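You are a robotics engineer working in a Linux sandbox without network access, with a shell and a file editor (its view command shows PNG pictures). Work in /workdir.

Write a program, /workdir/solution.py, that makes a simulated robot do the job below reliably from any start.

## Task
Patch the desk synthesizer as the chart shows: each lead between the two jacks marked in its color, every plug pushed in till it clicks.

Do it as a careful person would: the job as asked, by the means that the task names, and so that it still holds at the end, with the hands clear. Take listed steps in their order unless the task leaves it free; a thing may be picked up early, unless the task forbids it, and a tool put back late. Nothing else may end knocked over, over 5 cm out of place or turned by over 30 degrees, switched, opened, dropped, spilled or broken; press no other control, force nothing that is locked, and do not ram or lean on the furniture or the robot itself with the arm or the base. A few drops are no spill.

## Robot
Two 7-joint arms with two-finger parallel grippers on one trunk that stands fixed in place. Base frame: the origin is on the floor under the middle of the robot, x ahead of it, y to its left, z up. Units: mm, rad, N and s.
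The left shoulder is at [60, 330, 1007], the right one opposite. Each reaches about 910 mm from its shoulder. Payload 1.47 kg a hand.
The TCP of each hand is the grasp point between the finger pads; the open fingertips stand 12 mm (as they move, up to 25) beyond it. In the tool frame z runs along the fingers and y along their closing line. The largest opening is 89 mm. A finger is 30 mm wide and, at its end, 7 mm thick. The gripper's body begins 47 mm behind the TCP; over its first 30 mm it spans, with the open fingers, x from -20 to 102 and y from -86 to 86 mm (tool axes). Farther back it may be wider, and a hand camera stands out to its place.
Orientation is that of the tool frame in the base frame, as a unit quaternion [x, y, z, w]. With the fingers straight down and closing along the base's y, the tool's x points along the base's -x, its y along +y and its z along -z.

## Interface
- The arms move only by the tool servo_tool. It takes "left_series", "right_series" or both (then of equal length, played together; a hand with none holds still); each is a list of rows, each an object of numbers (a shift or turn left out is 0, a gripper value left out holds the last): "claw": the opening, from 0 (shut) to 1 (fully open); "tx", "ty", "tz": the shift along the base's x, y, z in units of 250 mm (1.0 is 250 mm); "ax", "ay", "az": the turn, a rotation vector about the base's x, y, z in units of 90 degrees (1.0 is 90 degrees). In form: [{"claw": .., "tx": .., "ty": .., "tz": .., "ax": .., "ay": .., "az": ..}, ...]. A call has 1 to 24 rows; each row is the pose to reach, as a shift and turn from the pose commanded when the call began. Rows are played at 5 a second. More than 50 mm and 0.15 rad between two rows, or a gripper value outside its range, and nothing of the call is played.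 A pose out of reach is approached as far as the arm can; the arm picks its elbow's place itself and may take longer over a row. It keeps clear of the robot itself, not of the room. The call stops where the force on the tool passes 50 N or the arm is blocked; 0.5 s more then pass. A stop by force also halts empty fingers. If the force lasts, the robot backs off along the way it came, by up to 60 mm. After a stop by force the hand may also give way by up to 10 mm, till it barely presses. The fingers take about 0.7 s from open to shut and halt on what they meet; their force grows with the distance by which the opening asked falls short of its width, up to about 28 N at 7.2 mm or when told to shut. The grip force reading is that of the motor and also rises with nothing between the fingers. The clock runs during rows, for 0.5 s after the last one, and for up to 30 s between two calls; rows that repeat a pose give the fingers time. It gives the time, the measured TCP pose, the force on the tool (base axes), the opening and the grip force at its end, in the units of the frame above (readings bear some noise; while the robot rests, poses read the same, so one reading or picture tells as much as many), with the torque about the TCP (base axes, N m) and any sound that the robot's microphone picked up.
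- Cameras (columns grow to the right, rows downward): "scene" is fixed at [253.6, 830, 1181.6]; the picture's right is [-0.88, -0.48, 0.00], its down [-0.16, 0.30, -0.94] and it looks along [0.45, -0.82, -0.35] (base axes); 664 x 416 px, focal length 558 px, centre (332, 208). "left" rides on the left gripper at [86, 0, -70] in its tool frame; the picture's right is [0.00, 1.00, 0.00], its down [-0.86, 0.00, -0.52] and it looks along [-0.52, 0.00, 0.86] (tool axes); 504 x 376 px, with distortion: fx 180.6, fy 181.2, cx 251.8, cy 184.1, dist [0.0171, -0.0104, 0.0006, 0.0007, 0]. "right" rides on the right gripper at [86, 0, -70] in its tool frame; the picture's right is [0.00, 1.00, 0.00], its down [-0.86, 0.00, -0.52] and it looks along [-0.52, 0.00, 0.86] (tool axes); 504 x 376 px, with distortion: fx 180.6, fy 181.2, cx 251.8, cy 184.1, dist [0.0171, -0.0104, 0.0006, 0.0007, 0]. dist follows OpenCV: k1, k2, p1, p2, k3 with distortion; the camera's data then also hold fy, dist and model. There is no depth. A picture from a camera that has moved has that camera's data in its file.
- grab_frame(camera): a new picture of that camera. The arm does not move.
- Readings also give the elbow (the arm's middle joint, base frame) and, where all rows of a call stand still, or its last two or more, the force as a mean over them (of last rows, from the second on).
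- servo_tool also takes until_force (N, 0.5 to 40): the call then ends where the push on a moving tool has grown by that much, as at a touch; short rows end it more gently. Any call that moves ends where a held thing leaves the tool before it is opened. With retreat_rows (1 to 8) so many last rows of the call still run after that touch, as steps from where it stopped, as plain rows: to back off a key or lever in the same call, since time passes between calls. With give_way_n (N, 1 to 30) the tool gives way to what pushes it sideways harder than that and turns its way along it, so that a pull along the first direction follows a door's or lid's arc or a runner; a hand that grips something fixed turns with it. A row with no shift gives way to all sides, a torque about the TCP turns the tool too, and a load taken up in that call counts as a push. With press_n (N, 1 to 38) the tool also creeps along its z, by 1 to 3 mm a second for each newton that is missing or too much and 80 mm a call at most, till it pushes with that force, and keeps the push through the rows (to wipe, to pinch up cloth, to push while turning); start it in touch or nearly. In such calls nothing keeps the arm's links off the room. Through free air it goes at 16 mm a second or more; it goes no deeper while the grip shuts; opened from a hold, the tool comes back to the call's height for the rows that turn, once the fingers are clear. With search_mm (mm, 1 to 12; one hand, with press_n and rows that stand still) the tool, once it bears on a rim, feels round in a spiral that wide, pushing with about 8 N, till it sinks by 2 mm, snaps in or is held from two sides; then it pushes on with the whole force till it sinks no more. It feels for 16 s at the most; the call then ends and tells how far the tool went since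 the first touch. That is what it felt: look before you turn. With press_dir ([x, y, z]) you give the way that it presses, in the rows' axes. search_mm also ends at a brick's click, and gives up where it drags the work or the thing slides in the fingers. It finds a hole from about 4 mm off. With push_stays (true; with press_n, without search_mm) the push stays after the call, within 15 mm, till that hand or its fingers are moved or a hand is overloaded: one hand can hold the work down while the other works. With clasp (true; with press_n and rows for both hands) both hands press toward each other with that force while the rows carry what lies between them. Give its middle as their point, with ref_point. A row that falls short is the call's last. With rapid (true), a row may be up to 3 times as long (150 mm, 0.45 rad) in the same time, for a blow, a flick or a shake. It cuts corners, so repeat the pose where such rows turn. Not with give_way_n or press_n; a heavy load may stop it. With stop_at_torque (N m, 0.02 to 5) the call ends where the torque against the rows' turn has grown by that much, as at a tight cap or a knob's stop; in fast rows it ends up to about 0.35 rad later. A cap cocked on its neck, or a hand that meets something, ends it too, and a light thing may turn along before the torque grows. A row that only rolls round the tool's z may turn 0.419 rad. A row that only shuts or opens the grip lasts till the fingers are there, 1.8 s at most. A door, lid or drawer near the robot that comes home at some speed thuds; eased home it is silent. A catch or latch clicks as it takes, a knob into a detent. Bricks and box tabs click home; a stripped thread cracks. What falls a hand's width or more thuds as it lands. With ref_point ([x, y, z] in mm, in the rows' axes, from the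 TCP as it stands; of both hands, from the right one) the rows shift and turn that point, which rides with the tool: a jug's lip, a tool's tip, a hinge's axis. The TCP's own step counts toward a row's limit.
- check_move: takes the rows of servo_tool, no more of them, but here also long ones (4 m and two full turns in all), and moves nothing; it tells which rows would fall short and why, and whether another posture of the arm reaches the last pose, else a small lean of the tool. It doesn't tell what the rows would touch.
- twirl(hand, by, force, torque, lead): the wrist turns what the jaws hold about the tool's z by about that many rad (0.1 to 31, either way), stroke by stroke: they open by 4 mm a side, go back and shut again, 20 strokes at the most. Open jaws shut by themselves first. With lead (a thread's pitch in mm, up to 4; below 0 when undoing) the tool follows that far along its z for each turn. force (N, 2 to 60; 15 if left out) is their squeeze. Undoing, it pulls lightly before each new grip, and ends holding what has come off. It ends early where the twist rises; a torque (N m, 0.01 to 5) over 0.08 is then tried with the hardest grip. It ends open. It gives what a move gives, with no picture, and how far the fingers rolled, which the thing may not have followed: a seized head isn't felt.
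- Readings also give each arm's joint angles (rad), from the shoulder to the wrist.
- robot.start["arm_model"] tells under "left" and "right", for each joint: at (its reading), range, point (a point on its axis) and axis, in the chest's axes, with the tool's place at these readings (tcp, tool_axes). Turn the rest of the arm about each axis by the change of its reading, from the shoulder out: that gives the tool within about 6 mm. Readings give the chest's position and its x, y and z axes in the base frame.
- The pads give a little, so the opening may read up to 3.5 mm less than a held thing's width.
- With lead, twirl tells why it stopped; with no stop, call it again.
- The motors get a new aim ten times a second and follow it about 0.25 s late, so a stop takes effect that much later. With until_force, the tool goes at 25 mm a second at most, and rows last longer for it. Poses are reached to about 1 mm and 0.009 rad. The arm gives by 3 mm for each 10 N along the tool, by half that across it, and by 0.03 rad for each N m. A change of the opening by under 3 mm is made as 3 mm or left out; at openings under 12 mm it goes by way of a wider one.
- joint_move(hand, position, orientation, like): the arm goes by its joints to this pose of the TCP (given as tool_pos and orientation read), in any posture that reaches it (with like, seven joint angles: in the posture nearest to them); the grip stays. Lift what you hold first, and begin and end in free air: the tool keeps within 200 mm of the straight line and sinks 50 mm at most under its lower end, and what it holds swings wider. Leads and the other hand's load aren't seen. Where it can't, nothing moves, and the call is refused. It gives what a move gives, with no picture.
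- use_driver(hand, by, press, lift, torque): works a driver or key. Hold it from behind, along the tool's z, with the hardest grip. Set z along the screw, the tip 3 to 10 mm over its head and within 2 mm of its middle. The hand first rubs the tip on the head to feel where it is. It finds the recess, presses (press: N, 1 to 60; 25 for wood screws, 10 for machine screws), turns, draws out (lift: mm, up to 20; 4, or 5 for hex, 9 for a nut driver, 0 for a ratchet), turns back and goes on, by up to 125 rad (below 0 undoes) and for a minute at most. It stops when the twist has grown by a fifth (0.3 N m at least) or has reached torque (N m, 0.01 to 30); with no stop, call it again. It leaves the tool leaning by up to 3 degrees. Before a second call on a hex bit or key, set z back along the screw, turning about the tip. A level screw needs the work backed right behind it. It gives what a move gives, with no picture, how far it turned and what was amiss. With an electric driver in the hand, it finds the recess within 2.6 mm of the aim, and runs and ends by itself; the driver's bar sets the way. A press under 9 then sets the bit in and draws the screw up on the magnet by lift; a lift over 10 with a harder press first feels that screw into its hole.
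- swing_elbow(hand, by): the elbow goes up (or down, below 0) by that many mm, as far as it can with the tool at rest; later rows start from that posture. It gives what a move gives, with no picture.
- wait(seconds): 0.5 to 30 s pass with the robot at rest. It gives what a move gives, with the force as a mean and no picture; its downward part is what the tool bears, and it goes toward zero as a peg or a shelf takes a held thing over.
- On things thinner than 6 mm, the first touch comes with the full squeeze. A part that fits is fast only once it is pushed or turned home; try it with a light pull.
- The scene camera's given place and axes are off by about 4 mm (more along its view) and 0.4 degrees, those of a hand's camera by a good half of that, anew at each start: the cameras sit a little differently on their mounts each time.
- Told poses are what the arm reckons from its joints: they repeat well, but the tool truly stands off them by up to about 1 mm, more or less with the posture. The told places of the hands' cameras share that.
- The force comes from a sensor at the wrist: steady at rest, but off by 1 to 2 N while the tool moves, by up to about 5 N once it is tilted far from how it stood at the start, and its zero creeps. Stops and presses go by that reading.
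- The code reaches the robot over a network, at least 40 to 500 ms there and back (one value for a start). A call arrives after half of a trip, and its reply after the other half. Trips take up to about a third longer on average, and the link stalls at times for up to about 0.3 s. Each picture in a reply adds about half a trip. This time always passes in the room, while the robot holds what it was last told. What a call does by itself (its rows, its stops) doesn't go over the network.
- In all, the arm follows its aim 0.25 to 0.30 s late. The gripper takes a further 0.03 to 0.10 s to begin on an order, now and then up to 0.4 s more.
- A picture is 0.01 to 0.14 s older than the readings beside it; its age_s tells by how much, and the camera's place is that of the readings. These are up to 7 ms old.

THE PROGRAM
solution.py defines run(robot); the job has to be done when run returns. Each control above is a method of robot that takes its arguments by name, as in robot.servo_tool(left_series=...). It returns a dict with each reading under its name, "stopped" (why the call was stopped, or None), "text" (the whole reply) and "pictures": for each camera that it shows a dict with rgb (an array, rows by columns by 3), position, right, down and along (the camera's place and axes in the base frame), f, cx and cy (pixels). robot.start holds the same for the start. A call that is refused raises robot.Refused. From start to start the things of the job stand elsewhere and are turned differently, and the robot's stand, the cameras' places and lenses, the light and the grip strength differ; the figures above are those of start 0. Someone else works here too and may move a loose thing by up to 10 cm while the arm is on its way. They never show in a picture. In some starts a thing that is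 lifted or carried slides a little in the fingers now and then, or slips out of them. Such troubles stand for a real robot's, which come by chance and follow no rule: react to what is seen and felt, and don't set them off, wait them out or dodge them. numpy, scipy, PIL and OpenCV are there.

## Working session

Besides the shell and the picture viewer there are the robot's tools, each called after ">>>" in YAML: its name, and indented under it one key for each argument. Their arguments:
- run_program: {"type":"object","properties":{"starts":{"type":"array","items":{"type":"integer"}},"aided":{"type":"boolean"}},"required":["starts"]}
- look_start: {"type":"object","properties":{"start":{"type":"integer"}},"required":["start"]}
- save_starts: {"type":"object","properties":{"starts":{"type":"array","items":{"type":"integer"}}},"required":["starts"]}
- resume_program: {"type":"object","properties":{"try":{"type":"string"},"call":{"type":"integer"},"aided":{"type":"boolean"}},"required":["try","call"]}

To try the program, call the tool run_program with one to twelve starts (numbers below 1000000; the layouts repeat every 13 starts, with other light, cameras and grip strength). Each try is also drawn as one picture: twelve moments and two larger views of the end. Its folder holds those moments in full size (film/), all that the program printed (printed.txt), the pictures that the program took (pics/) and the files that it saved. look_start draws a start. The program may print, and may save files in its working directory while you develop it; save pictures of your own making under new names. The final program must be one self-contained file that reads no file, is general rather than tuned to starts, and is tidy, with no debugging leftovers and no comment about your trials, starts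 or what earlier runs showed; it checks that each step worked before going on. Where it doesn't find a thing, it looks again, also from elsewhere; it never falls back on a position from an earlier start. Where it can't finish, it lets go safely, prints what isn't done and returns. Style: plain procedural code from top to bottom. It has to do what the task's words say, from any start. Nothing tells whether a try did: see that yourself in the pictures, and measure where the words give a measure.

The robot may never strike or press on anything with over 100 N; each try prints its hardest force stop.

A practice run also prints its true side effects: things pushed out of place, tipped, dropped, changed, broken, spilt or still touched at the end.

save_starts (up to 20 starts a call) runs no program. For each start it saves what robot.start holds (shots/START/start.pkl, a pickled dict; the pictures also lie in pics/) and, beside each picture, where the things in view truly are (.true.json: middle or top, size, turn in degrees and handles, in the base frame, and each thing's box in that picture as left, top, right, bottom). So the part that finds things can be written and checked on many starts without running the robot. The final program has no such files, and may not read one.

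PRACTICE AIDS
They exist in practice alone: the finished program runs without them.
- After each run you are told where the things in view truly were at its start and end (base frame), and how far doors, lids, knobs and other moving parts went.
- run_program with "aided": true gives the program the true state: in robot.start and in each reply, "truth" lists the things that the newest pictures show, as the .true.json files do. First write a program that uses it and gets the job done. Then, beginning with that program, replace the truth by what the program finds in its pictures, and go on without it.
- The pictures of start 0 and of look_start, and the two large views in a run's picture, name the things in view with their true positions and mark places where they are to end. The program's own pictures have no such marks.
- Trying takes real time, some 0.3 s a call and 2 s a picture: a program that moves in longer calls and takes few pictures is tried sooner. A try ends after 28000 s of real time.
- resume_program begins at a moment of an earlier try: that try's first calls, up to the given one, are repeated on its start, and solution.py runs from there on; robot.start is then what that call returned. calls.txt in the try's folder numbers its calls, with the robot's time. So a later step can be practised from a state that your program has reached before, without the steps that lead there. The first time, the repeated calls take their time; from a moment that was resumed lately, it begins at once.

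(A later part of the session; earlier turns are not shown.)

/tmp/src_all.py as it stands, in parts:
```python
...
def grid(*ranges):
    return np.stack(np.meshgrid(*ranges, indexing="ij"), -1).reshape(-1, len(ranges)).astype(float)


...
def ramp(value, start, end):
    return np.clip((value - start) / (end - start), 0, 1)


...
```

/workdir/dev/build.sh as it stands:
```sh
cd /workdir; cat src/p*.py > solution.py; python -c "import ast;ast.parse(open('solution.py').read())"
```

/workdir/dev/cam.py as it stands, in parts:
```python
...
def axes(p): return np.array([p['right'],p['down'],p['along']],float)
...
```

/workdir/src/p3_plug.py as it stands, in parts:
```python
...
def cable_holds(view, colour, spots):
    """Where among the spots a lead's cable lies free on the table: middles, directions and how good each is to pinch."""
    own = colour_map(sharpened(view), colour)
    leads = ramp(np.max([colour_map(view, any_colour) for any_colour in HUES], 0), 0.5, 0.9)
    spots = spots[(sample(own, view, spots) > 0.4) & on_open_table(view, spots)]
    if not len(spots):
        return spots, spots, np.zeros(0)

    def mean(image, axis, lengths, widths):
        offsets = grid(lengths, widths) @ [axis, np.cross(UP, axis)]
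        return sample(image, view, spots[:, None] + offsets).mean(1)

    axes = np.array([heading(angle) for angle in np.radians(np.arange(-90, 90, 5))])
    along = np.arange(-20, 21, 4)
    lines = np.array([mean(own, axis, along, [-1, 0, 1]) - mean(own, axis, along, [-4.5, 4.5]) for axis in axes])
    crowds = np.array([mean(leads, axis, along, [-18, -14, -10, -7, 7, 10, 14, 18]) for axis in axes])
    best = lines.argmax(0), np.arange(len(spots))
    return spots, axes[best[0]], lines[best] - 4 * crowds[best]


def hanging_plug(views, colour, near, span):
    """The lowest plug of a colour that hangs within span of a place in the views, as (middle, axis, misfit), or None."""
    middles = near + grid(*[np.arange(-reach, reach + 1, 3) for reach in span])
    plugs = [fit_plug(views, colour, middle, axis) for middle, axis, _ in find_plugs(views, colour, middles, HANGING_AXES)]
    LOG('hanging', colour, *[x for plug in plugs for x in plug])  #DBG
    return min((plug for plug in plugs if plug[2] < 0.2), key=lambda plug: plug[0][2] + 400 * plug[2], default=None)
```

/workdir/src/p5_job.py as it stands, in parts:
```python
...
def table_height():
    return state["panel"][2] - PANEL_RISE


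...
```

```bash
cd /workdir && cat src/p5_job.py
```

```text
# ---------------------------------------------------------------- finding the things

def look_at_table(hand, outward=350.0, height=950.0):
    take_posture(hand, np.array([620.0, outward * SIDE[hand], height]), tilted(0, np.radians(35)), WRIST_LOWERED)
    set_fingers(hand, 89)
    state["tables"][hand] = look(hand, 'table')
    return state["tables"][hand]


def find_panel(hand, play):
    """The panel's place, from the first viewpoint that shows its design and enough of its marks."""
    for outward, swing, tilt in ((60, 25, 62), (190, 30, 68), (-60, 35, 68), (300, 40, 72)):
        go({hand: (np.array([560.0, outward * SIDE[hand], 940.0]), tilted(np.radians(-swing * SIDE[hand]), np.radians(tilt)))}, width=89)
        view = look(hand, 'panel')
        panel = search_panel(view)
        if panel is not None:
            panel, _, count = fit_panel([view], panel, 10, play)
            if count >= 9:
                return panel
    raise Trouble("the synthesizer is not to be seen")


def survey():
    """Find the panel, learn how the cameras sit on their mounts, and give the jacks of each colour on the chart."""
    for hand in SIDE:
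        look_at_table(hand)
        rest(hand)
    for _ in range(3):
        panel, views = find_panel("left", 1.0), []
        for hand, side in SIDE.items():
            for outward, back, up, swing, tilt in ((0, -20, 90, -25, 55), (110, -20, 50, 10, 55), (-50, -80, 55, -35, 75),
                                                   (70, -70, 45, -15, 72), (50, -60, 115, -10, 85)):
                go({hand: (on_panel(panel, [-side * outward, back, up]), tilted(panel[3] + np.radians(side * swing), np.radians(tilt)))})
                views.append(look(hand, 'sv'))
            rest(hand)
        state["panel"], errors, count = fit_panel(views, panel, 8, 1.0)
        LOG('survey', count)  #DBG
        for view in views[::-1] if count >= 100 else []:
            reading = read_chart(remounted(view, errors[view["hand"]]), table_height())
            if reading:
                patch, state["chart"] = reading
                state["mounts"] = errors
                return patch
    raise Trouble("the panel and the chart could not be made out")


def table_height():
    return state["panel"][2] - PANEL_RISE


def gap_to_case(points):
    """How far the points lie from the synthesizer, seen from above."""
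    flat = (points - state["panel"][:3]) @ board_axes(state["panel"][3])[:2].T
    return np.linalg.norm(np.maximum(abs(flat) - [189, 87], 0), axis=-1)


def choose_hold(view, colour, missed):
    """The best place to pinch a lead: in reach, free, a third of its length from a plug, and not one that was missed."""
    found = lying_plugs(view, colour)
    plugs = np.array([plug[0] for plug in found])
    spots, directions, merits = cable_holds(view, colour, grid(np.arange(490, 900, 2), np.arange(-720, 721, 2), [table_height() + 2]))
    if not len(plugs) or not np.any(merits > 0.3):
        return {"merit": -np.inf}
    under_case = gap_to_case(spots[merits > 0.3]).min() < 14
    outward = spots + 60 * UP - shoulder(view["hand"])
    directions = directions * np.sign(np.sum(directions * outward, 1))[:, None]
    tilts = np.full(len(spots), 2.0)
    for tilt in np.radians(np.arange(40, 3, -4)):
        wrists = outward + (HAND_LENGTH + 25) * (np.cos(tilt) * UP - np.sin(tilt) * directions)
        tilts[np.linalg.norm(wrists, axis=1) < ARM_REACH] = tilt
    to_plugs = np.linalg.norm(spots[:, None] - plugs, axis=2)
    merits = merits - 2 * ramp(abs(to_plugs.min(1) - 135), 5, 70) - 2 * ramp(gap_to_case(spots), 50, 20) - tilts ** 2
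    for spot in missed:
        merits = merits - 0.7 * (np.linalg.norm(spots - spot, axis=1) < 15)
    best = merits.argmax()
    ahead = np.sign((plugs[to_plugs[best].argmin()] - spots[best]) @ directions[best])
    LOG('hold', view['hand'], colour, merits[best], to_plugs[best], gap_to_case(spots[best]), np.degrees(tilts[best]), ahead, under_case, spots[best], directions[best])  #DBG
    return {"merit": merits[best] + 3 * min(found[0][2] - 0.85, 0), "spot": spots[best], "direction": directions[best], "tilt": tilts[best],
            "ahead": ahead, "under case": under_case}


def find_hold(colour, missed):
    """The hand that can pinch a lead, and where. Each hand looks from several places if need be."""
    for hand in sorted(SIDE, key=lambda hand: -choose_hold(state["tables"][hand], colour, missed)["merit"]):
        for outward, height, least in ((350, 950, -0.4), (480, 950, -0.8), (200, 1030, -0.8), (380, 1000, -2)):
            hold = choose_hold(look_at_table(hand, outward, height), colour, missed)
            if hold["merit"] > least:
                return hand, hold
        rest(hand)
    raise Trouble("the lead is not to be seen on the table")


def watching_pose(place, azimuth, distance):
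    """The pose from which a hand's camera sees a place, with the TCP that far from it."""
    return place - distance * heading(azimuth) + (10 + 0.25 * distance) * UP, tilted(azimuth, LEVEL_TILT)


def watch(hand, place, azimuth, distance, tag=''):
    go({hand: watching_pose(place, azimuth, distance)}, width=70)
    return look(hand, tag)


def find_hanging(hand, colour, place, span, azimuth):
    """Middle and axis of the lowest plug that hangs within span of a place, once it is still."""
    for attempt in range(4):
        views = [watch(hand, place, azimuth + swing + attempt % 2 * np.sign(azimuth) / 6, 115, 'far_' + colour) for swing in (0.3, -0.3)]
        plug = hanging_plug(views, colour, place, span)
        if plug:
            views = [watch(hand, plug[0], azimuth + swing, 65, 'close_' + colour) for swing in (-0.4, 0.4, 0)]
            plug = hanging_plug(views, colour, plug[0], (24, 24, 15))
            if plug and plug[2] < 0.1 + 0.02 * attempt:
                return plug[:2]
        call("wait", seconds=2)
    raise Trouble("no hanging plug is to be seen")


# ---------------------------------------------------------------- holding the cable

# Where a pinched cable lies in the tool frame.
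PINCH = np.array([-5.0, 0.0, 22.0])


def pinch_point(hand):
    position, axes = pose(hand)
    return position + axes @ PINCH


def pinching_pose(spot, direction, tilt):
    """The pose in which the fingertips stand on the table on both sides of a cable."""
    axes = tilted(np.arctan2(direction[1], direction[0]), tilt)
    return np.append(spot[:2], table_height()) - 5 * direction - axes @ [-15, 0, 25], axes


def holding_pose(lead, point):
    """The pose in which the holder has its cable at a point, with the shorter end toward the other hand."""
    side = SIDE[lead["holder"]]
    for tilt in np.radians(np.arange(30, 76, 3)):
        along = tilted(np.radians(-30 * side), tilt)[:, 2]
        if np.linalg.norm(point - shoulder(lead["holder"]) - (HAND_LENGTH + PINCH[2]) * along) < ARM_REACH - 10:
            break
    across = lead["ahead"] * unit(np.cross(along, heading(np.radians(-80 * side))))
    axes = np.column_stack([np.cross(across, along), across, along])
    return point - axes @ PINCH, axes


def pinch(hand, colour, hold):
    """Shut the fingertips on a cable that lies on the table. Tells whether they have it."""
    spot, direction = hold["spot"], hold["direction"]
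    position, axes = pinching_pose(spot, direction, hold["tilt"])
    go({hand: (position + 110 * UP, axes)}, width=24)
    go({hand: (position + 30 * UP, axes)})
    spots, directions, merits = cable_holds(look(hand, 'near_' + colour), colour, spot + grid(np.arange(-12, 13), np.arange(-12, 13), [0]))
    if not np.any(merits > 0):
        return False
    best = np.argmax(merits - abs((spots - spot) @ direction) / 100)
    LOG('near', spots[best], directions[best], merits[best])  #DBG
    position, axes = pinching_pose(spots[best], directions[best] * np.sign(directions[best] @ direction), hold["tilt"])
    go({hand: (position + 7 * UP, axes)}, width=16)
    for _ in range(3):
        move({hand: (position - 4 * UP, axes)}, until_force=2.5)
        LOG('touch', pose(hand)[0] - position, force(hand))  #DBG
        if pose(hand)[0][2] < position[2] + 1.8:
            set_fingers(hand, 0)
            break
    LOG('picked', opening(hand))  #DBG
    return holds_cable(hand)


def lift_lead(lead):
    """Take a lead off the table by its cable, so that its plugs hang over the panel's front."""
    hand, hold = find_hold(lead["colour"], lead["missed"])
    if not pinch(hand, lead["colour"], hold):
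        lead["missed"].append(hold["spot"])
        set_fingers(hand, 16)
        go({hand: (pose(hand)[0] + 130 * UP, pose(hand)[1])})
        raise Trouble("the fingers missed the cable")
    lead.update(holder=hand, ahead=hold["ahead"])
    position, axes = pose(hand)
    go({hand: (position + 45 * UP, axes)}, speed=100)
    if hold["under case"]:
        # Drawn out sideways, a cable that runs under the case does not drag it along.
        go({hand: (position + 60 * UP + [0, 180 * SIDE[hand], 0], axes)}, speed=80)
    LOG('raised', opening(hand), force(hand))  #DBG
    outward = max(pose(hand)[0][1] * SIDE[hand], state["panel"][1] * SIDE[hand] + 270)
    for x, y, z in ((620, outward, 1000), (620, outward, 1240), (650, 30, 1240)):
        go({hand: holding_pose(lead, np.array([x, y * SIDE[hand], z], float))}, speed=160)
        if not holds_cable(hand):
            raise Trouble("the cable has slipped out")
        if z == 1240 and x == 620: look(hand, 'up_' + lead['colour'])  #DBG
    LOG('lifted', opening(hand), force(hand), state["reading"][hand + "_joint angles"])  #DBG


def over_panel(right, back, up):
    """A direction given in the panel's axes."""
    return unit(np.array([right, back, up], float) @ board_axes(state["panel"][3]))


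def sleeve_top(jack):
    return on_panel(state["panel"], JACKS[jack] + (BODY_FRONT - SLEEVE_END) * UP)


def support_pose(lead, sleeve, way):
    """The holder's pose that keeps the cable up from a plug's sleeve, as nearly along way as the seated end allows."""
    point = sleeve + lead["legs"][-1] * way
    if len(lead["legs"]) == 2:
        seated = sleeve_top(lead["seated"][0])
        for share in np.linspace(0, 1, 41):
            point = sleeve + lead["legs"][1] * unit((1 - share) * way + share * unit(seated - sleeve))
            if np.linalg.norm(point - seated) < lead["legs"][0]:
                break
    return holding_pose(lead, point)


def lean_back(lead):
    """Lean the arch of a plugged lead toward the panel's back, and let it go."""
    hand = lead["holder"]
    if holds_cable(hand):
        go({hand: support_pose(lead, sleeve_top(lead["seated"][1]), over_panel(-0.3 * SIDE[hand], 1, 0.45))}, speed=100)
    release_cable(lead)


def release_cable(lead):
    """Open the holder and bring it up and to its side."""
    hand, lead["holder"] = lead["holder"], None
    set_fingers(hand, 30)
    position, axes = pose(hand)
    clear = np.append(position[:2] - 100 * axes[:2, 2], max(position[2] + 40, 1020))
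    go({hand: (clear, axes)}, speed=150)
    go({hand: (np.array([620.0, 350.0 * SIDE[hand], 1020.0]), tilted(0, np.radians(35)))})


def put_down(hand):
    """Lay the lead that hangs from a hand on the table at that hand's side, and open the fingers."""
    position, axes = pose(hand)
    y = state["panel"][1] + 330 * SIDE[hand]
    for place in ([position[0], position[1], 1200], [620, y, 1200], [690, y, 1000], [560, y, table_height() + 55]):
        go({hand: (np.array(place, float), axes)}, speed=130)
    set_fingers(hand, 30)


# ---------------------------------------------------------------- inserting a plug

# Where a plug's middle is held for inserting it: ahead of the TCP and below it.
GRIP_AHEAD, GRIP_BELOW = 10.0, 15.0
PIN_LENGTH = PIN_TIP - BODY_FRONT


def catching_pose(middle, axis, azimuth):
    """The pose in which the fingers take a hanging plug, level enough for the camera to pass its cable."""
    lean = np.cross(-UP, axis)
    leaning = turn(lean * np.arcsin(np.linalg.norm(lean)) / max(np.linalg.norm(lean), 1e-9))
    tilt = WORK_TILT + np.clip(-axis @ heading(azimuth), 0, 0.1)
    return middle + leaning @ (GRIP_BELOW * UP - GRIP_AHEAD * heading(azimuth)), leaning @ tilted(azimuth, tilt)


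def catch(lead):
    """Take the next plug of the held lead from the air, and note how long its end of the cable is."""
    holder, hand = lead["holder"], OTHER[lead["holder"]]
    azimuth = -0.7 * SIDE[hand]
    if lead["seated"]:
        first, length = lead["seated"][0], lead["legs"][0]
        offset = np.array([-15 * SIDE[hand], -85 - JACKS[first, 1]])
        point = sleeve_top(first) + length * over_panel(*offset, np.sqrt(length ** 2 - offset @ offset))
        place, span = point + [0, 35 * SIDE[hand], length - 315], (60, 60, 45)
    else:
        point = np.array([650.0, 30.0 * SIDE[holder], 1240.0])
        place, span = point - 220 * UP, (80, 80, 57)
    go({holder: holding_pose(lead, point), hand: watching_pose(place, azimuth + 0.3, 115)}, speed=140)
    middle, axis = find_hanging(hand, lead["colour"], place, span, azimuth)
    position, axes = catching_pose(middle, axis, azimuth)
    go({hand: (position - 45 * heading(azimuth), axes)}, width=30)
    go({hand: (position, axes)}, speed=100)
    set_fingers(hand, 0)
    position, axes = pose(hand)
    LOG('caught', opening(hand), (middle - position) @ axes, axis @ axes, 'from pinch', middle - pinch_point(holder), axis)  #DBG
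    if not holds_plug(hand):
        raise Trouble("the fingers missed the plug")
    state["held"][hand] = (middle - position) @ axes * [1, 0, 1], unit(axis @ axes * [1, 0, 1])
    lead["legs"][len(lead["seated"]):] = [np.linalg.norm(middle + SLEEVE_END * axis - pinch_point(holder)) - 5]
    LOG('legs', np.array(lead['legs']))  #DBG


def plug_pose(hand, tip, azimuth):
    """The pose in which a hand holds its plug upright with the pin's tip at a place."""
    middle, axis = state["held"][hand]
    axes = tilted(azimuth, np.arctan2(-axis[0], axis[2]))
    return tip + PIN_TIP * UP - axes @ middle, axes


def work_azimuth(hand, jack):
    """The way in which a hand points at a jack: as nearly from the front as the arm reaches."""
    for inward in np.radians([15, 20, 25, 30, 35]):
        azimuth = state["panel"][3] / 2 - SIDE[hand] * inward
        wrist = on_panel(state["panel"], JACKS[jack] + 26 * UP) - (HAND_LENGTH + GRIP_AHEAD) * tilted(azimuth, WORK_TILT)[:, 2]
        if np.linalg.norm(wrist - shoulder(hand)) < ARM_REACH - 15:
            break
    return azimuth


def carry(lead, tip, azimuth, follow=0.0):
    """Bring the held plug's tip to a place. The holder comes along and stands ready for the plug to sink by follow."""
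    holder, hand = lead["holder"], OTHER[lead["holder"]]
    way = over_panel(0.3 * SIDE[hand], 0.2, 1) if lead["seated"] else over_panel(0.1 * SIDE[hand], 0.12, 1)
    go({hand: plug_pose(hand, tip, azimuth), holder: support_pose(lead, tip + (PIN_TIP - SLEEVE_END - follow) * UP, way)}, speed=140)
    if not holds_plug(hand):
        raise Trouble("the plug has slipped out")


def aim(lead, jack, azimuth):
    """Bring the held plug just over a jack. Gives the jack's place as the same hand's camera sees it from there."""
    hand, panel = OTHER[lead["holder"]], state["panel"]
    hole = on_panel(panel, JACKS[jack])
    carry(lead, on_panel(panel, [JACKS[jack, 0], -90, max(pose(hand)[0][2] - hole[2] - 140, 65)]), azimuth)
    views = []
    for height, follow in ((50, 0), (12, 12 + PIN_LENGTH)):
        carry(lead, hole + height * UP, azimuth, follow)
        views.append(look(hand, ('above_' if height > 20 else 'hover_') + lead['colour']))
        seen, _, count = fit_panel(views, panel, 7, 0.2)
        LOG('hole' if height < 20 else 'above', on_panel(seen, JACKS[jack]) - hole, count)  #DBG
        if count < 5 or np.linalg.norm(on_panel(seen, JACKS[jack]) - hole) > 6:
            raise Trouble("the synthesizer is not where it was")
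    return on_panel(seen, JACKS[jack])


def push(hand, free, limit, lowest):
    """Push straight down, giving way to side forces, till a click, a force limit or a lowest height of the TCP."""
    axes = pose(hand)[1]
    for _ in range(16):
        load = force(hand) - free
        if state["clicked"] or load[2] > limit or pose(hand)[0][2] < lowest:
            break
        shift, spin = np.array([0.2 * load[0], 0.2 * load[1], -3.5]), step_to(hand, pose(hand)[0], axes)[1]
        call("servo_tool", **{hand + "_series": [row(shift / 2, spin / 2), row(shift, spin)]})
        LOG('push', pose(hand)[0] - state['seat'], force(hand) - free)  #DBG


def ease(hand, free):
    """Give way till the hand barely presses."""
    for _ in range(5):
        load = force(hand) - free
        if np.linalg.norm(load) < 4:
            break
        call("servo_tool", **{hand + "_series": [row(load * [0.2, 0.2, 0.5])]})


def enter(hand, hole, azimuth, free):
    """Lower the pin into its hole, feeling for it if it lands on the rim. Tells whether it is in."""
    rim = plug_pose(hand, hole, azimuth)[0][2]
    move({hand: plug_pose(hand, hole - 8 * UP, azimuth)}, speed=20, until_force=6)
    LOG('down', pose(hand)[0] - state['seat'], force(hand) - free)  #DBG
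    touch = pose(hand)[0][2]

    def inside():
        return state["clicked"] or pose(hand)[0][2] < max(rim - 7.5, min(rim - 3, touch - 2.3))

    if touch < rim - 2:
        push(hand, free, 8, rim - 8)
    if not inside():
        ease(hand, free)
        call("servo_tool", **{hand + "_series": [{}] * 10}, press_n=9, search_mm=5, press_dir=[0, 0, -1])
        LOG('search', pose(hand)[0] - state['seat'], force(hand) - free)  #DBG
    return inside()


def insert(lead, jack):
    """Push the held plug into a jack till it clicks, and draw the hand back."""
    hand = OTHER[lead["holder"]]
    azimuth = work_azimuth(hand, jack)
    hole = aim(lead, jack, azimuth)
    for _ in range(2):
        move({hand: plug_pose(hand, hole + 3 * UP, azimuth)})
    call("wait", seconds=0.5)
    free, state["clicked"] = force(hand), False
    seat, axes = plug_pose(hand, hole - PIN_LENGTH * UP, azimuth)
    state['seat'] = seat  #DBG
    if not enter(hand, hole, azimuth, free):
        ease(hand, free)
        carry(lead, hole + 50 * UP, azimuth)
        raise Trouble("the pin did not find its hole")
    push(hand, free, 25 if lead["colour"] != "blue" else 5, seat[2] - 4)
    ease(hand, free)
    if not state["clicked"]:
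        # Shut on the sleeve, the fingers bear on the body's shoulder and cannot slide along the plug.
        set_fingers(hand, 20)
        go({hand: (np.append(pose(hand)[0][:2], seat[2] + 27), axes)}, speed=80)
        set_fingers(hand, 0)
        LOG('shoulder', opening(hand))  #DBG
        push(hand, free, 40, seat[2] + 12)
        ease(hand, free)
    lead["seated"].append(jack)
    if not state["clicked"]:
        state["unclicked"].append((lead["colour"], jack))
    del state["held"][hand]
    set_fingers(hand, 20)
    position = pose(hand)[0]
    go({hand: (position - 45 * heading(azimuth) + 8 * UP, axes)}, speed=100)
    go({hand: (position - 110 * heading(azimuth) + 70 * UP, axes)})


# ---------------------------------------------------------------- the job

def recover(lead):
    """After a step that failed: free the working hand, and make sure of the panel's place."""
    if lead["holder"] is None:
        return
    holder, hand = lead["holder"], OTHER[lead["holder"]]
    state["held"].clear()
    if not holds_cable(holder):
        release_cable(lead)
        if holds_plug(hand) and not lead["seated"]:
            put_down(hand)
    set_fingers(hand, 30)
    position, axes = pose(hand)
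    go({hand: (position - 70 * unit(axes[:, 2] * [1, 1, 0]) + 30 * UP, axes)}, speed=120)
    rest(hand)
    state["panel"] = find_panel(hand, 0.2)


def patch_lead(colour, jacks):
    """Put both plugs of a lead into their jacks, the one on the holder's side first. Gives the jacks that got a plug."""
    lead = {"colour": colour, "holder": None, "seated": [], "legs": [], "missed": []}
    state['lead'] = lead  #DBG
    for attempt in range(7):
        try:
            if lead["holder"] is None:
                lift_lead(lead)
                rest(OTHER[lead["holder"]])
            for jack in jacks[::SIDE[lead["holder"]]]:
                if jack not in lead["seated"]:
                    catch(lead)
                    insert(lead, jack)
            hand = OTHER[lead["holder"]]
            lean_back(lead)
            look(hand, 'end_' + colour)  #DBG
            rest(hand)
            break
        except Trouble as trouble:
            print(f"{colour} lead: {trouble}")
            LOG('TROUBLE', colour, str(trouble), opening('left'), opening('right'))  #DBG
            look('left', 'trouble'); look('right', 'trouble')  #DBG
            recover(lead)
    return lead["seated"]


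def next_colour(patch):
    """The lead to do next. A module's back jack has to be filled before its front jacks, which hide it from the hand."""
    def rank(colour):
        backs = {jack // 3 for other in patch if other != colour for jack in patch[other] if jack % 3 == 0}
        blocking = any(jack // 3 in backs for jack in patch[colour])
        return blocking, all(jack % 3 for jack in patch[colour]), np.ptp(JACKS[patch[colour], 0])

    return min(patch, key=rank)


def run(robot):
    state.update(robot=robot, reading=robot.start, mounts={hand: np.zeros(6) for hand in SIDE},
                 tables={}, held={}, clicked=False, unclicked=[])
    state["robot"] = Spy(robot)  #DBG
    try:
        patch = survey()
        while patch:
            colour = next_colour(patch)
            patch_lead(colour, patch.pop(colour))
    except Trouble as trouble:
        LOG('TROUBLE fatal', str(trouble))  #DBG
        print(trouble)
    print(state["unclicked"])
```

```bash
cd /workdir && cat dev/t3.py; echo ------; cat dev/t6.py; echo ------; cat dev/lib.py; echo -----; cat dev/pick.py; echo ----; cat dev/ins.py; echo ---; cat dev/resume.py; nproc; ls runs | tail -20
```

```text
exec(open('/workdir/dev/lib.py').read())
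cal=ld('v/cal.pkl')
def LOG(*a): pass
import time
for st in range(13):
    state['panel'],mounts=cal[st][:2]
    state['chart']=read_chart(remounted(sv(st,'right5'),mounts['right']),740)[1]
    t=time.time()
    for h in SIDE:
        v=sv(st,h+'0')
        H={c:choose_hold(v,c,[]) for c in ('green','orange','red','blue','yellow','purple')}
        print(st,h[0],' '.join(f"{c[0]}:{x['merit']:5.2f}"+('U' if x.get('under case') else ' ')+('-' if x.get('ahead',1)<0 else ' ') for c,x in H.items()),end=' | ')
    print(round((time.time()-t)/12,1))
patch={'red':[1,9],'orange':[7,13],'yellow':[11,12],'green':[5,6],'blue':[0,4],'purple':[8,10]}
while patch: c=next_colour(patch); print(c,end=' '); patch.pop(c)
------
exec(open('/workdir/dev/lib.py').read())
cal=ld('v/cal.pkl'); ims=[]
LOG=lambda *a:None
for st in range(13):
    state['panel'],mounts=cal[st][:2]
    state['chart']=read_chart(remounted(sv(st,'right5'),mounts['right']),740)[1]
    v=sv(st,'left0'); c='orange'; x=choose_hold(v,c,[]); print(st,x)
    im=v['rgb'][:,:,::-1].copy(); cv2.circle(im,tuple(project(v,x['spot']).astype(int).tolist()),6,(255,255,255),1)
    for X in (400,450,500): cv2.polylines(im,[project(v,np.array([[X,y,740.] for y in (300,400,500)])).astype(np.int32)],False,(255,255,0),1)
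    ims+=[im[70:340,140:370],np.dstack([(colour_map(sharpened(v),c)*255).astype(np.uint8)]*3)[70:340,140:370]]
cv2.imwrite('v/a.png',mosaic(ims,8))
------
import glob,pickle,sys,os
import numpy as np,cv2
sys.path.insert(0,'/workdir/dev')
from grid import grid as mosaic
src=''.join(open(f).read() for f in sorted(glob.glob('/workdir/src/p*.py')))
exec(compile(src,'/tmp/src_all.py','exec')); open('/tmp/src_all.py','w').write(src)
np.set_printoptions(precision=2,suppress=True,linewidth=220)
def LOG(*a): print(*[np.round(x,2).tolist() if isinstance(x,(np.ndarray,float)) else x for x in a])
def sv(st,name):
    p=pickle.load(open(f'/workdir/sv/{st}/{name}.pkl','rb'))['pic']
    return dict(p,axes=np.array([p['right'],p['down'],p['along']],float),position=np.array(p['position'],float),hand=name[:-1])
def ld(f): return pickle.load(open(f,'rb'))
def draw_plug(im,v,m,a,col=(255,255,255),sc=1):
    n=unit(np.cross(a,m-v['position']))
    P=np.array([m+s*a+t*n for s,t in((-15.5,-6),(10.5,-6),(10.5,0),(25.5,0),(10.5,0),(10.5,6),(-15.5,6))])
    cv2.polylines(im,[(((project(v,P)+0.5)*sc-0.5)*16).astype(np.int32)],True,col,1,cv2.LINE_AA,4)
-----
# usage: pick.py cols scale run:start:n[,n..] ...   -> v/a.png
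import sys,glob,pickle,cv2
sys.path.insert(0,'/workdir/dev')
from grid import grid
c=int(sys.argv[1]); sc=float(sys.argv[2]); ims=[]
for a in sys.argv[3:]:
    r,s,ns=a.split(':'); d=f'/workdir/runs/{int(r):03d}_start{s}'
    for t in ns.split(','):
        if t.isdigit(): fs=glob.glob(f'{d}/{int(t):03d}_*.pkl')
        elif '-' in t: x,y=map(int,t.split('-')); fs=[f for n in range(x,y+1) for f in glob.glob(f'{d}/{n:03d}_*.pkl')]
        else: fs=sorted(glob.glob(f'{d}/*{t}*.pkl'))
        for f in fs:
            im=pickle.load(open(f,'rb'))['rgb'][:345,:,::-1].copy(); im=cv2.resize(im,None,fx=sc,fy=sc,interpolation=cv2.INTER_CUBIC if sc>1 else cv2.INTER_AREA)
            cv2.putText(im,s+':'+f.split('/')[-1][:-4],(4,14),0,0.5,(0,255,255),1); ims.append(im)
cv2.imwrite('/workdir/v/a.png',grid(ims,c))
----
# usage: ins.py runprefix : one line per insertion
import sys,glob,pickle,re,numpy as np
np.set_printoptions(precision=1,suppress=True)
only='bad' in sys.argv
for d in sorted(glob.glob('/workdir/runs/'+sys.argv[1]+'*')):
    cur=None; out=[]
    for l in open(d+'/log.txt'):
        w=l.split()
        if len(w)<2: continue
        if w[1]=='look' and len(w)>4 and w[4].startswith('hover_'):
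            v=pickle.load(open(glob.glob(f'{d}/{int(w[2]):03d}_*.pkl')[0],'rb')); h=w[3]; c=w[4][6:]; p,R=v['poses'][h]; m,a=v['st']['held'][h]
            T=[t for t in v.get('truth') or [] if t['name']==c+' plug']; e=''; bad=False
            if T:
                t=min(T,key=lambda t:np.linalg.norm(t['centre']-p)); err=(t['centre']-p)@R-m; e=f'err {err} tilt {t.get("tilt")}'; bad=np.linalg.norm(err)>2.2
            cur=dict(s=f'{d.split("start")[1]:>2} #{w[2]:>3} {c:6} {h[0]} {e}',snap=False,push='',bad=bad); out.append(cur)
        elif cur is not None:
            nums=[float(x) for x in re.findall(r'-?\d+\.?\d*',l[7:])]
            if w[1]=='hole': cur['s']+=f' n{int(nums[-1])}'
            if w[1]=='down': cur['s']+=f' down {nums[2]:.0f}'
            if w[1]=='search': cur['s']+=f' SEARCH {np.array(nums[:3])}'; cur['bad']=True
            if w[1]=='push': cur['push']=f' end {np.array(nums[:3])} F{nums[5]:.0f}'
            if 'snap' in l: cur['snap']=True
    for c in out:
        if not only or c['bad'] or not c['snap']: print(c['s']+c['push'],'' if c['snap'] else 'NOSNAP')
    print(d.split('/')[-1],len(out),'insertions')
---
# usage: resume.py runprefix pklnumber experiment.py  -> writes solution.py, prints the call to resume from
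import sys,glob,pickle,numpy as np,re
d=sorted(glob.glob('/workdir/runs/'+sys.argv[1]+'*'))[-1]; n=int(sys.argv[2])
v=pickle.load(open(glob.glob(f'{d}/{n:03d}_*.pkl')[0],'rb')); st=v['st']
if 'mounts' not in st: st['mounts']={'left':np.r_[0.38,-1.55,2.52,np.radians([-0.12,-0.24,0.34])],'right':np.r_[-0.83,1.4,4.24,np.radians([-0.01,0.07,0.1])]}
calls=[l.split()[0] for l in open(d+'/calls.txt') if 'grab_frame' in l]
src=''.join(open(f).read() for f in sorted(glob.glob('/workdir/src/p*.py')))
st['n']=n
open('/workdir/solution.py','w').write(src+'\nSAVED=pickle.loads(%r)\n'%pickle.dumps(st)+open(sys.argv[3]).read())
print(d.split('/')[-1],calls[n-1])
2
020_start0
021_start0
022_start0
023_start0
024_start0
025_start1
025_start2
025_start3
025_start4
025_start5
025_start6
025_start7
025_start8
026_start8
027_start8
028_start0
029_start0
029_start1
029_start4
029_start8
```

```bash
cd /workdir && python - <<'E'
import re
p='src/p3_plug.py'; s=open(p).read()
old=s[s.index("    best = lines.argmax(0), np.arange(len(spots))"):s.index("def hanging_plug")]
new='''    # The table's edge draws a line too, but the ground on its two sides differs.
    warmth = np.log((view["rgb"][..., 0] + np.float32(10)) / (view["rgb"][..., 2] + np.float32(10)))
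    steps = np.array([mean(warmth, axis, along, [-14, -11, -8]) - mean(warmth, axis, along, [8, 11, 14]) for axis in axes])
    best = lines.argmax(0), np.arange(len(spots))
    return spots, axes[best[0]], lines[best] - 4 * crowds[best] - ramp(abs(steps[best]), 0.15, 0.4)


'''
s=s.replace(old,new); open(p,'w').write(s)
p='src/p5_job.py'; s=open(p).read()
s=s.replace("grid(np.arange(490, 900, 2), np.arange(-720, 721, 2), [table_height() + 2])","grid(np.arange(496, 900, 2), np.arange(-720, 721, 2), [table_height() + 2])")
open(p,'w').write(s)
E
python dev/t6.py | cut -c1-230; python dev/t3.py
```

```text
0 {'merit': np.float64(0.7949153711804159), 'spot': array([578.  , 354.  , 741.53]), 'direction': array([0.94, 0.34, 0.  ]), 'tilt': np.float64(0.06981317007977318), 'ahead': np.float64(1.0), 'under case': np.False_}
1 {'merit': np.float64(0.6747002532490499), 'spot': array([614.  , 408.  , 742.39]), 'direction': array([0.87, 0.5 , 0.  ]), 'tilt': np.float64(0.06981317007977318), 'ahead': np.float64(1.0), 'under case': np.False_}
2 {'merit': np.float64(0.48387241961362226), 'spot': array([496.  , 406.  , 741.75]), 'direction': array([ 0.94, -0.34,  0.  ]), 'tilt': np.float64(0.06981317007977318), 'ahead': np.float64(1.0), 'under case': np.False_}
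3 {'merit': np.float64(0.6769343545445211), 'spot': array([576.  , 400.  , 741.76]), 'direction': array([0.97, 0.26, 0.  ]), 'tilt': np.float64(0.06981317007977318), 'ahead': np.float64(1.0), 'under case': np.True_}
4 {'merit': np.float64(0.3794310710463551), 'spot': array([718.  , 348.  , 741.92]), 'direction': array([0.91, 0.42, 0.  ]), 'tilt': np.float64(0.13962634015954636), 'ahead': np.float64(1.0), 'under case': np.False_}
5 {'merit': np.float64(0.39794384741866656), 'spot': array([546.  , 258.  , 741.95]), 'direction': array([0.71, 0.71, 0.  ]), 'tilt': np.float64(0.06981317007977318), 'ahead': np.float64(1.0), 'under case': np.False_}
6 {'merit': np.float64(0.6517382195004232), 'spot': array([586.  , 440.  , 741.47]), 'direction': array([ 0.91, -0.42,  0.  ]), 'tilt': np.float64(0.06981317007977318), 'ahead': np.float64(1.0), 'under case': np.False_}
7 {'merit': np.float64(0.6747444798954733), 'spot': array([624.  , 280.  , 741.91]), 'direction': array([0.77, 0.64, 0.  ]), 'tilt': np.float64(0.06981317007977318), 'ahead': np.float64(1.0), 'under case': np.False_}
8 {'merit': np.float64(0.6300477705035237), 'spot': array([718.  , 346.  , 742.08]), 'direction': array([ 0.87, -0.5 ,  0.  ]), 'tilt': np.float64(0.13962634015954636), 'ahead': np.float64(1.0), 'under case': np.False_}
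9 {'merit': np.float64(0.5551205292270245), 'spot': array([728.  , 250.  , 741.42]), 'direction': array([1.  , 0.09, 0.  ]), 'tilt': np.float64(0.20943951023931956), 'ahead': np.float64(1.0), 'under case': np.False_}
10 {'merit': np.float64(0.6457067658909567), 'spot': array([604.  , 446.  , 741.72]), 'direction': array([0.98, 0.17, 0.  ]), 'tilt': np.float64(0.06981317007977318), 'ahead': np.float64(1.0), 'under case': np.False_}
11 {'merit': np.float64(0.2766363370287194), 'spot': array([496.  , 278.  , 741.77]), 'direction': array([1.  , 0.09, 0.  ]), 'tilt': np.float64(0.06981317007977318), 'ahead': np.float64(1.0), 'under case': np.False_}
12 {'merit': np.float64(0.5352410450241153), 'spot': array([496., 382., 742.]), 'direction': array([ 0.97, -0.26,  0.  ]), 'tilt': np.float64(0.06981317007977318), 'ahead': np.float64(1.0), 'under case': np.False_}
0 l g: 0.96   o: 0.79   r: 0.94   b: -inf   y: -inf   p: -inf   | 0 r g: -inf   o: -inf   r: -inf   b: 0.83   y: 0.77   p: 0.98   | 0.4
1 l g: 0.38U  o: 0.67   r: 0.91   b: -inf   y: -inf   p: -inf   | 1 r g: -inf   o: -inf   r: -inf   b: 0.94   y: 0.56   p: 0.96   | 0.5
2 l g: 0.48   o: 0.48   r: 0.85   b: -inf   y: -inf   p: -inf   | 2 r g: -inf   o:-0.46   r: -inf   b: 0.91   y: 0.88   p: 0.94   | 0.5
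3 l g: 0.45U  o: 0.68U  r: 0.89   b: -inf   y: -inf   p: -inf   | 3 r g: -inf   o: -inf   r: -inf   b: 0.03   y: 0.59   p: 0.96   | 0.4
4 l g: 0.97   o: 0.38   r: 0.19   b: -inf   y: -inf   p: -inf   | 4 r g: -inf   o:-2.20   r: -inf   b: 0.75   y: 0.85   p: 0.88   | 0.4
5 l g: 0.93   o: 0.40   r: 0.92   b: -inf   y: -inf   p: -inf   | 5 r g: -inf   o: -inf   r: -inf   b: 0.91   y: 0.61   p: 0.75   | 0.4
6 l g:-0.17U  o: 0.65   r: 0.90   b: -inf   y: -inf   p: -inf   | 6 r g: -inf   o: -inf   r: -inf   b: 0.93   y: 0.23   p: 0.97   | 0.4
7 l g: 0.71   o: 0.67   r: 0.37   b: -inf   y: -inf   p: -inf   | 7 r g: -inf   o: -inf   r: -inf   b:-0.05   y: 0.68   p: 0.97   | 0.4
8 l g:-0.22U  o: 0.63   r:-0.18   b: -inf   y: -inf   p: -inf   | 8 r g: -inf   o: -inf   r:-5.50   b: 0.76   y: 0.65   p: 0.53   | 0.4
9 l g: 0.83U  o: 0.56   r: 0.96   b: -inf   y: -inf   p: -inf   | 9 r g: -inf   o: -inf   r: -inf   b: 0.86   y: 0.54   p: 0.98   | 0.3
10 l g: 0.71U  o: 0.65   r: 0.68   b: -inf   y: -inf   p: -inf   | 10 r g: -inf   o: -inf   r: -inf   b: 0.91   y: 0.30   p: 0.93   | 0.4
11 l g: 0.91U  o: 0.28   r: 0.93   b: -inf   y: -inf   p: -inf   | 11 r g: -inf   o: -inf   r: -inf   b: 0.76   y: 0.56   p: 0.93   | 0.6
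12 l g: 0.93U  o: 0.54   r: 0.82   b: -inf   y: -inf   p: -inf   | 12 r g: -inf   o: -inf   r: -inf   b: 0.89   y: 0.54   p: 0.74   | 0.4
green blue red yellow purple orange 
```

View /workdir/v/a.png

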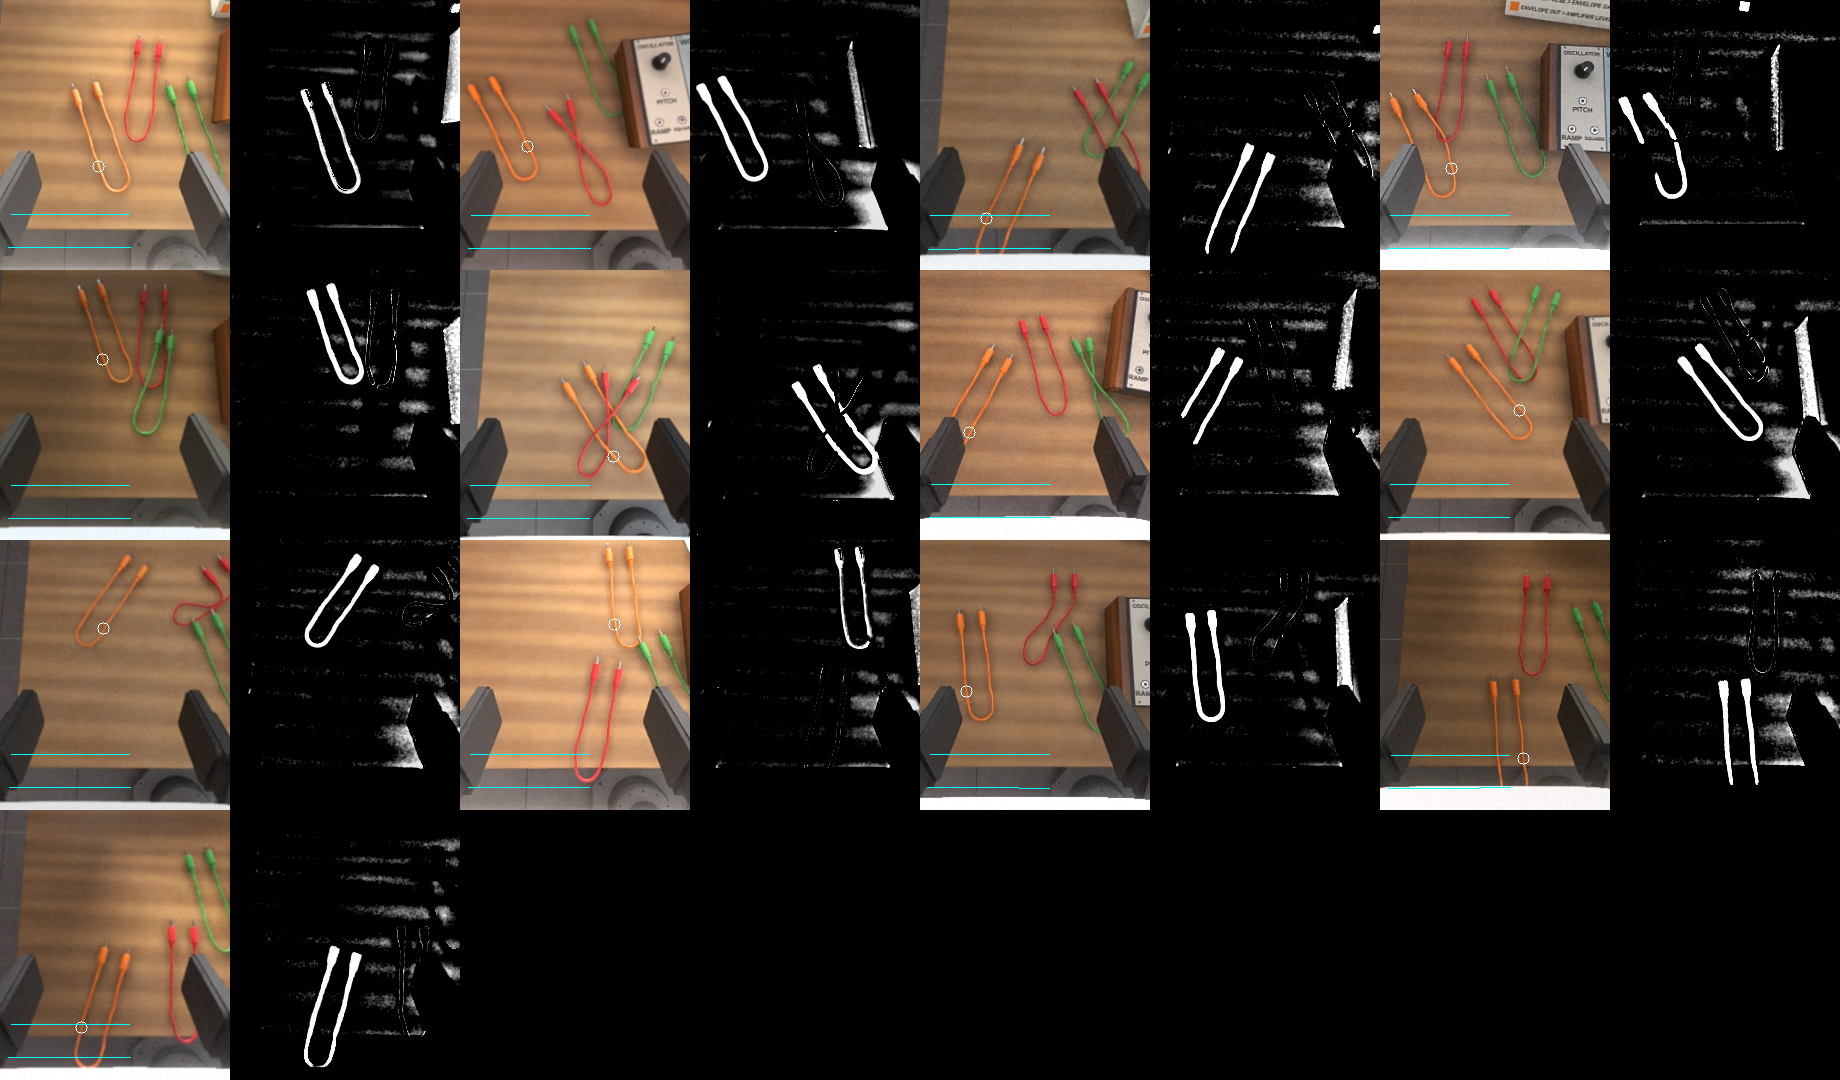

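```bash
cd /workdir && sh dev/build.sh
```

```text
(no output)
```

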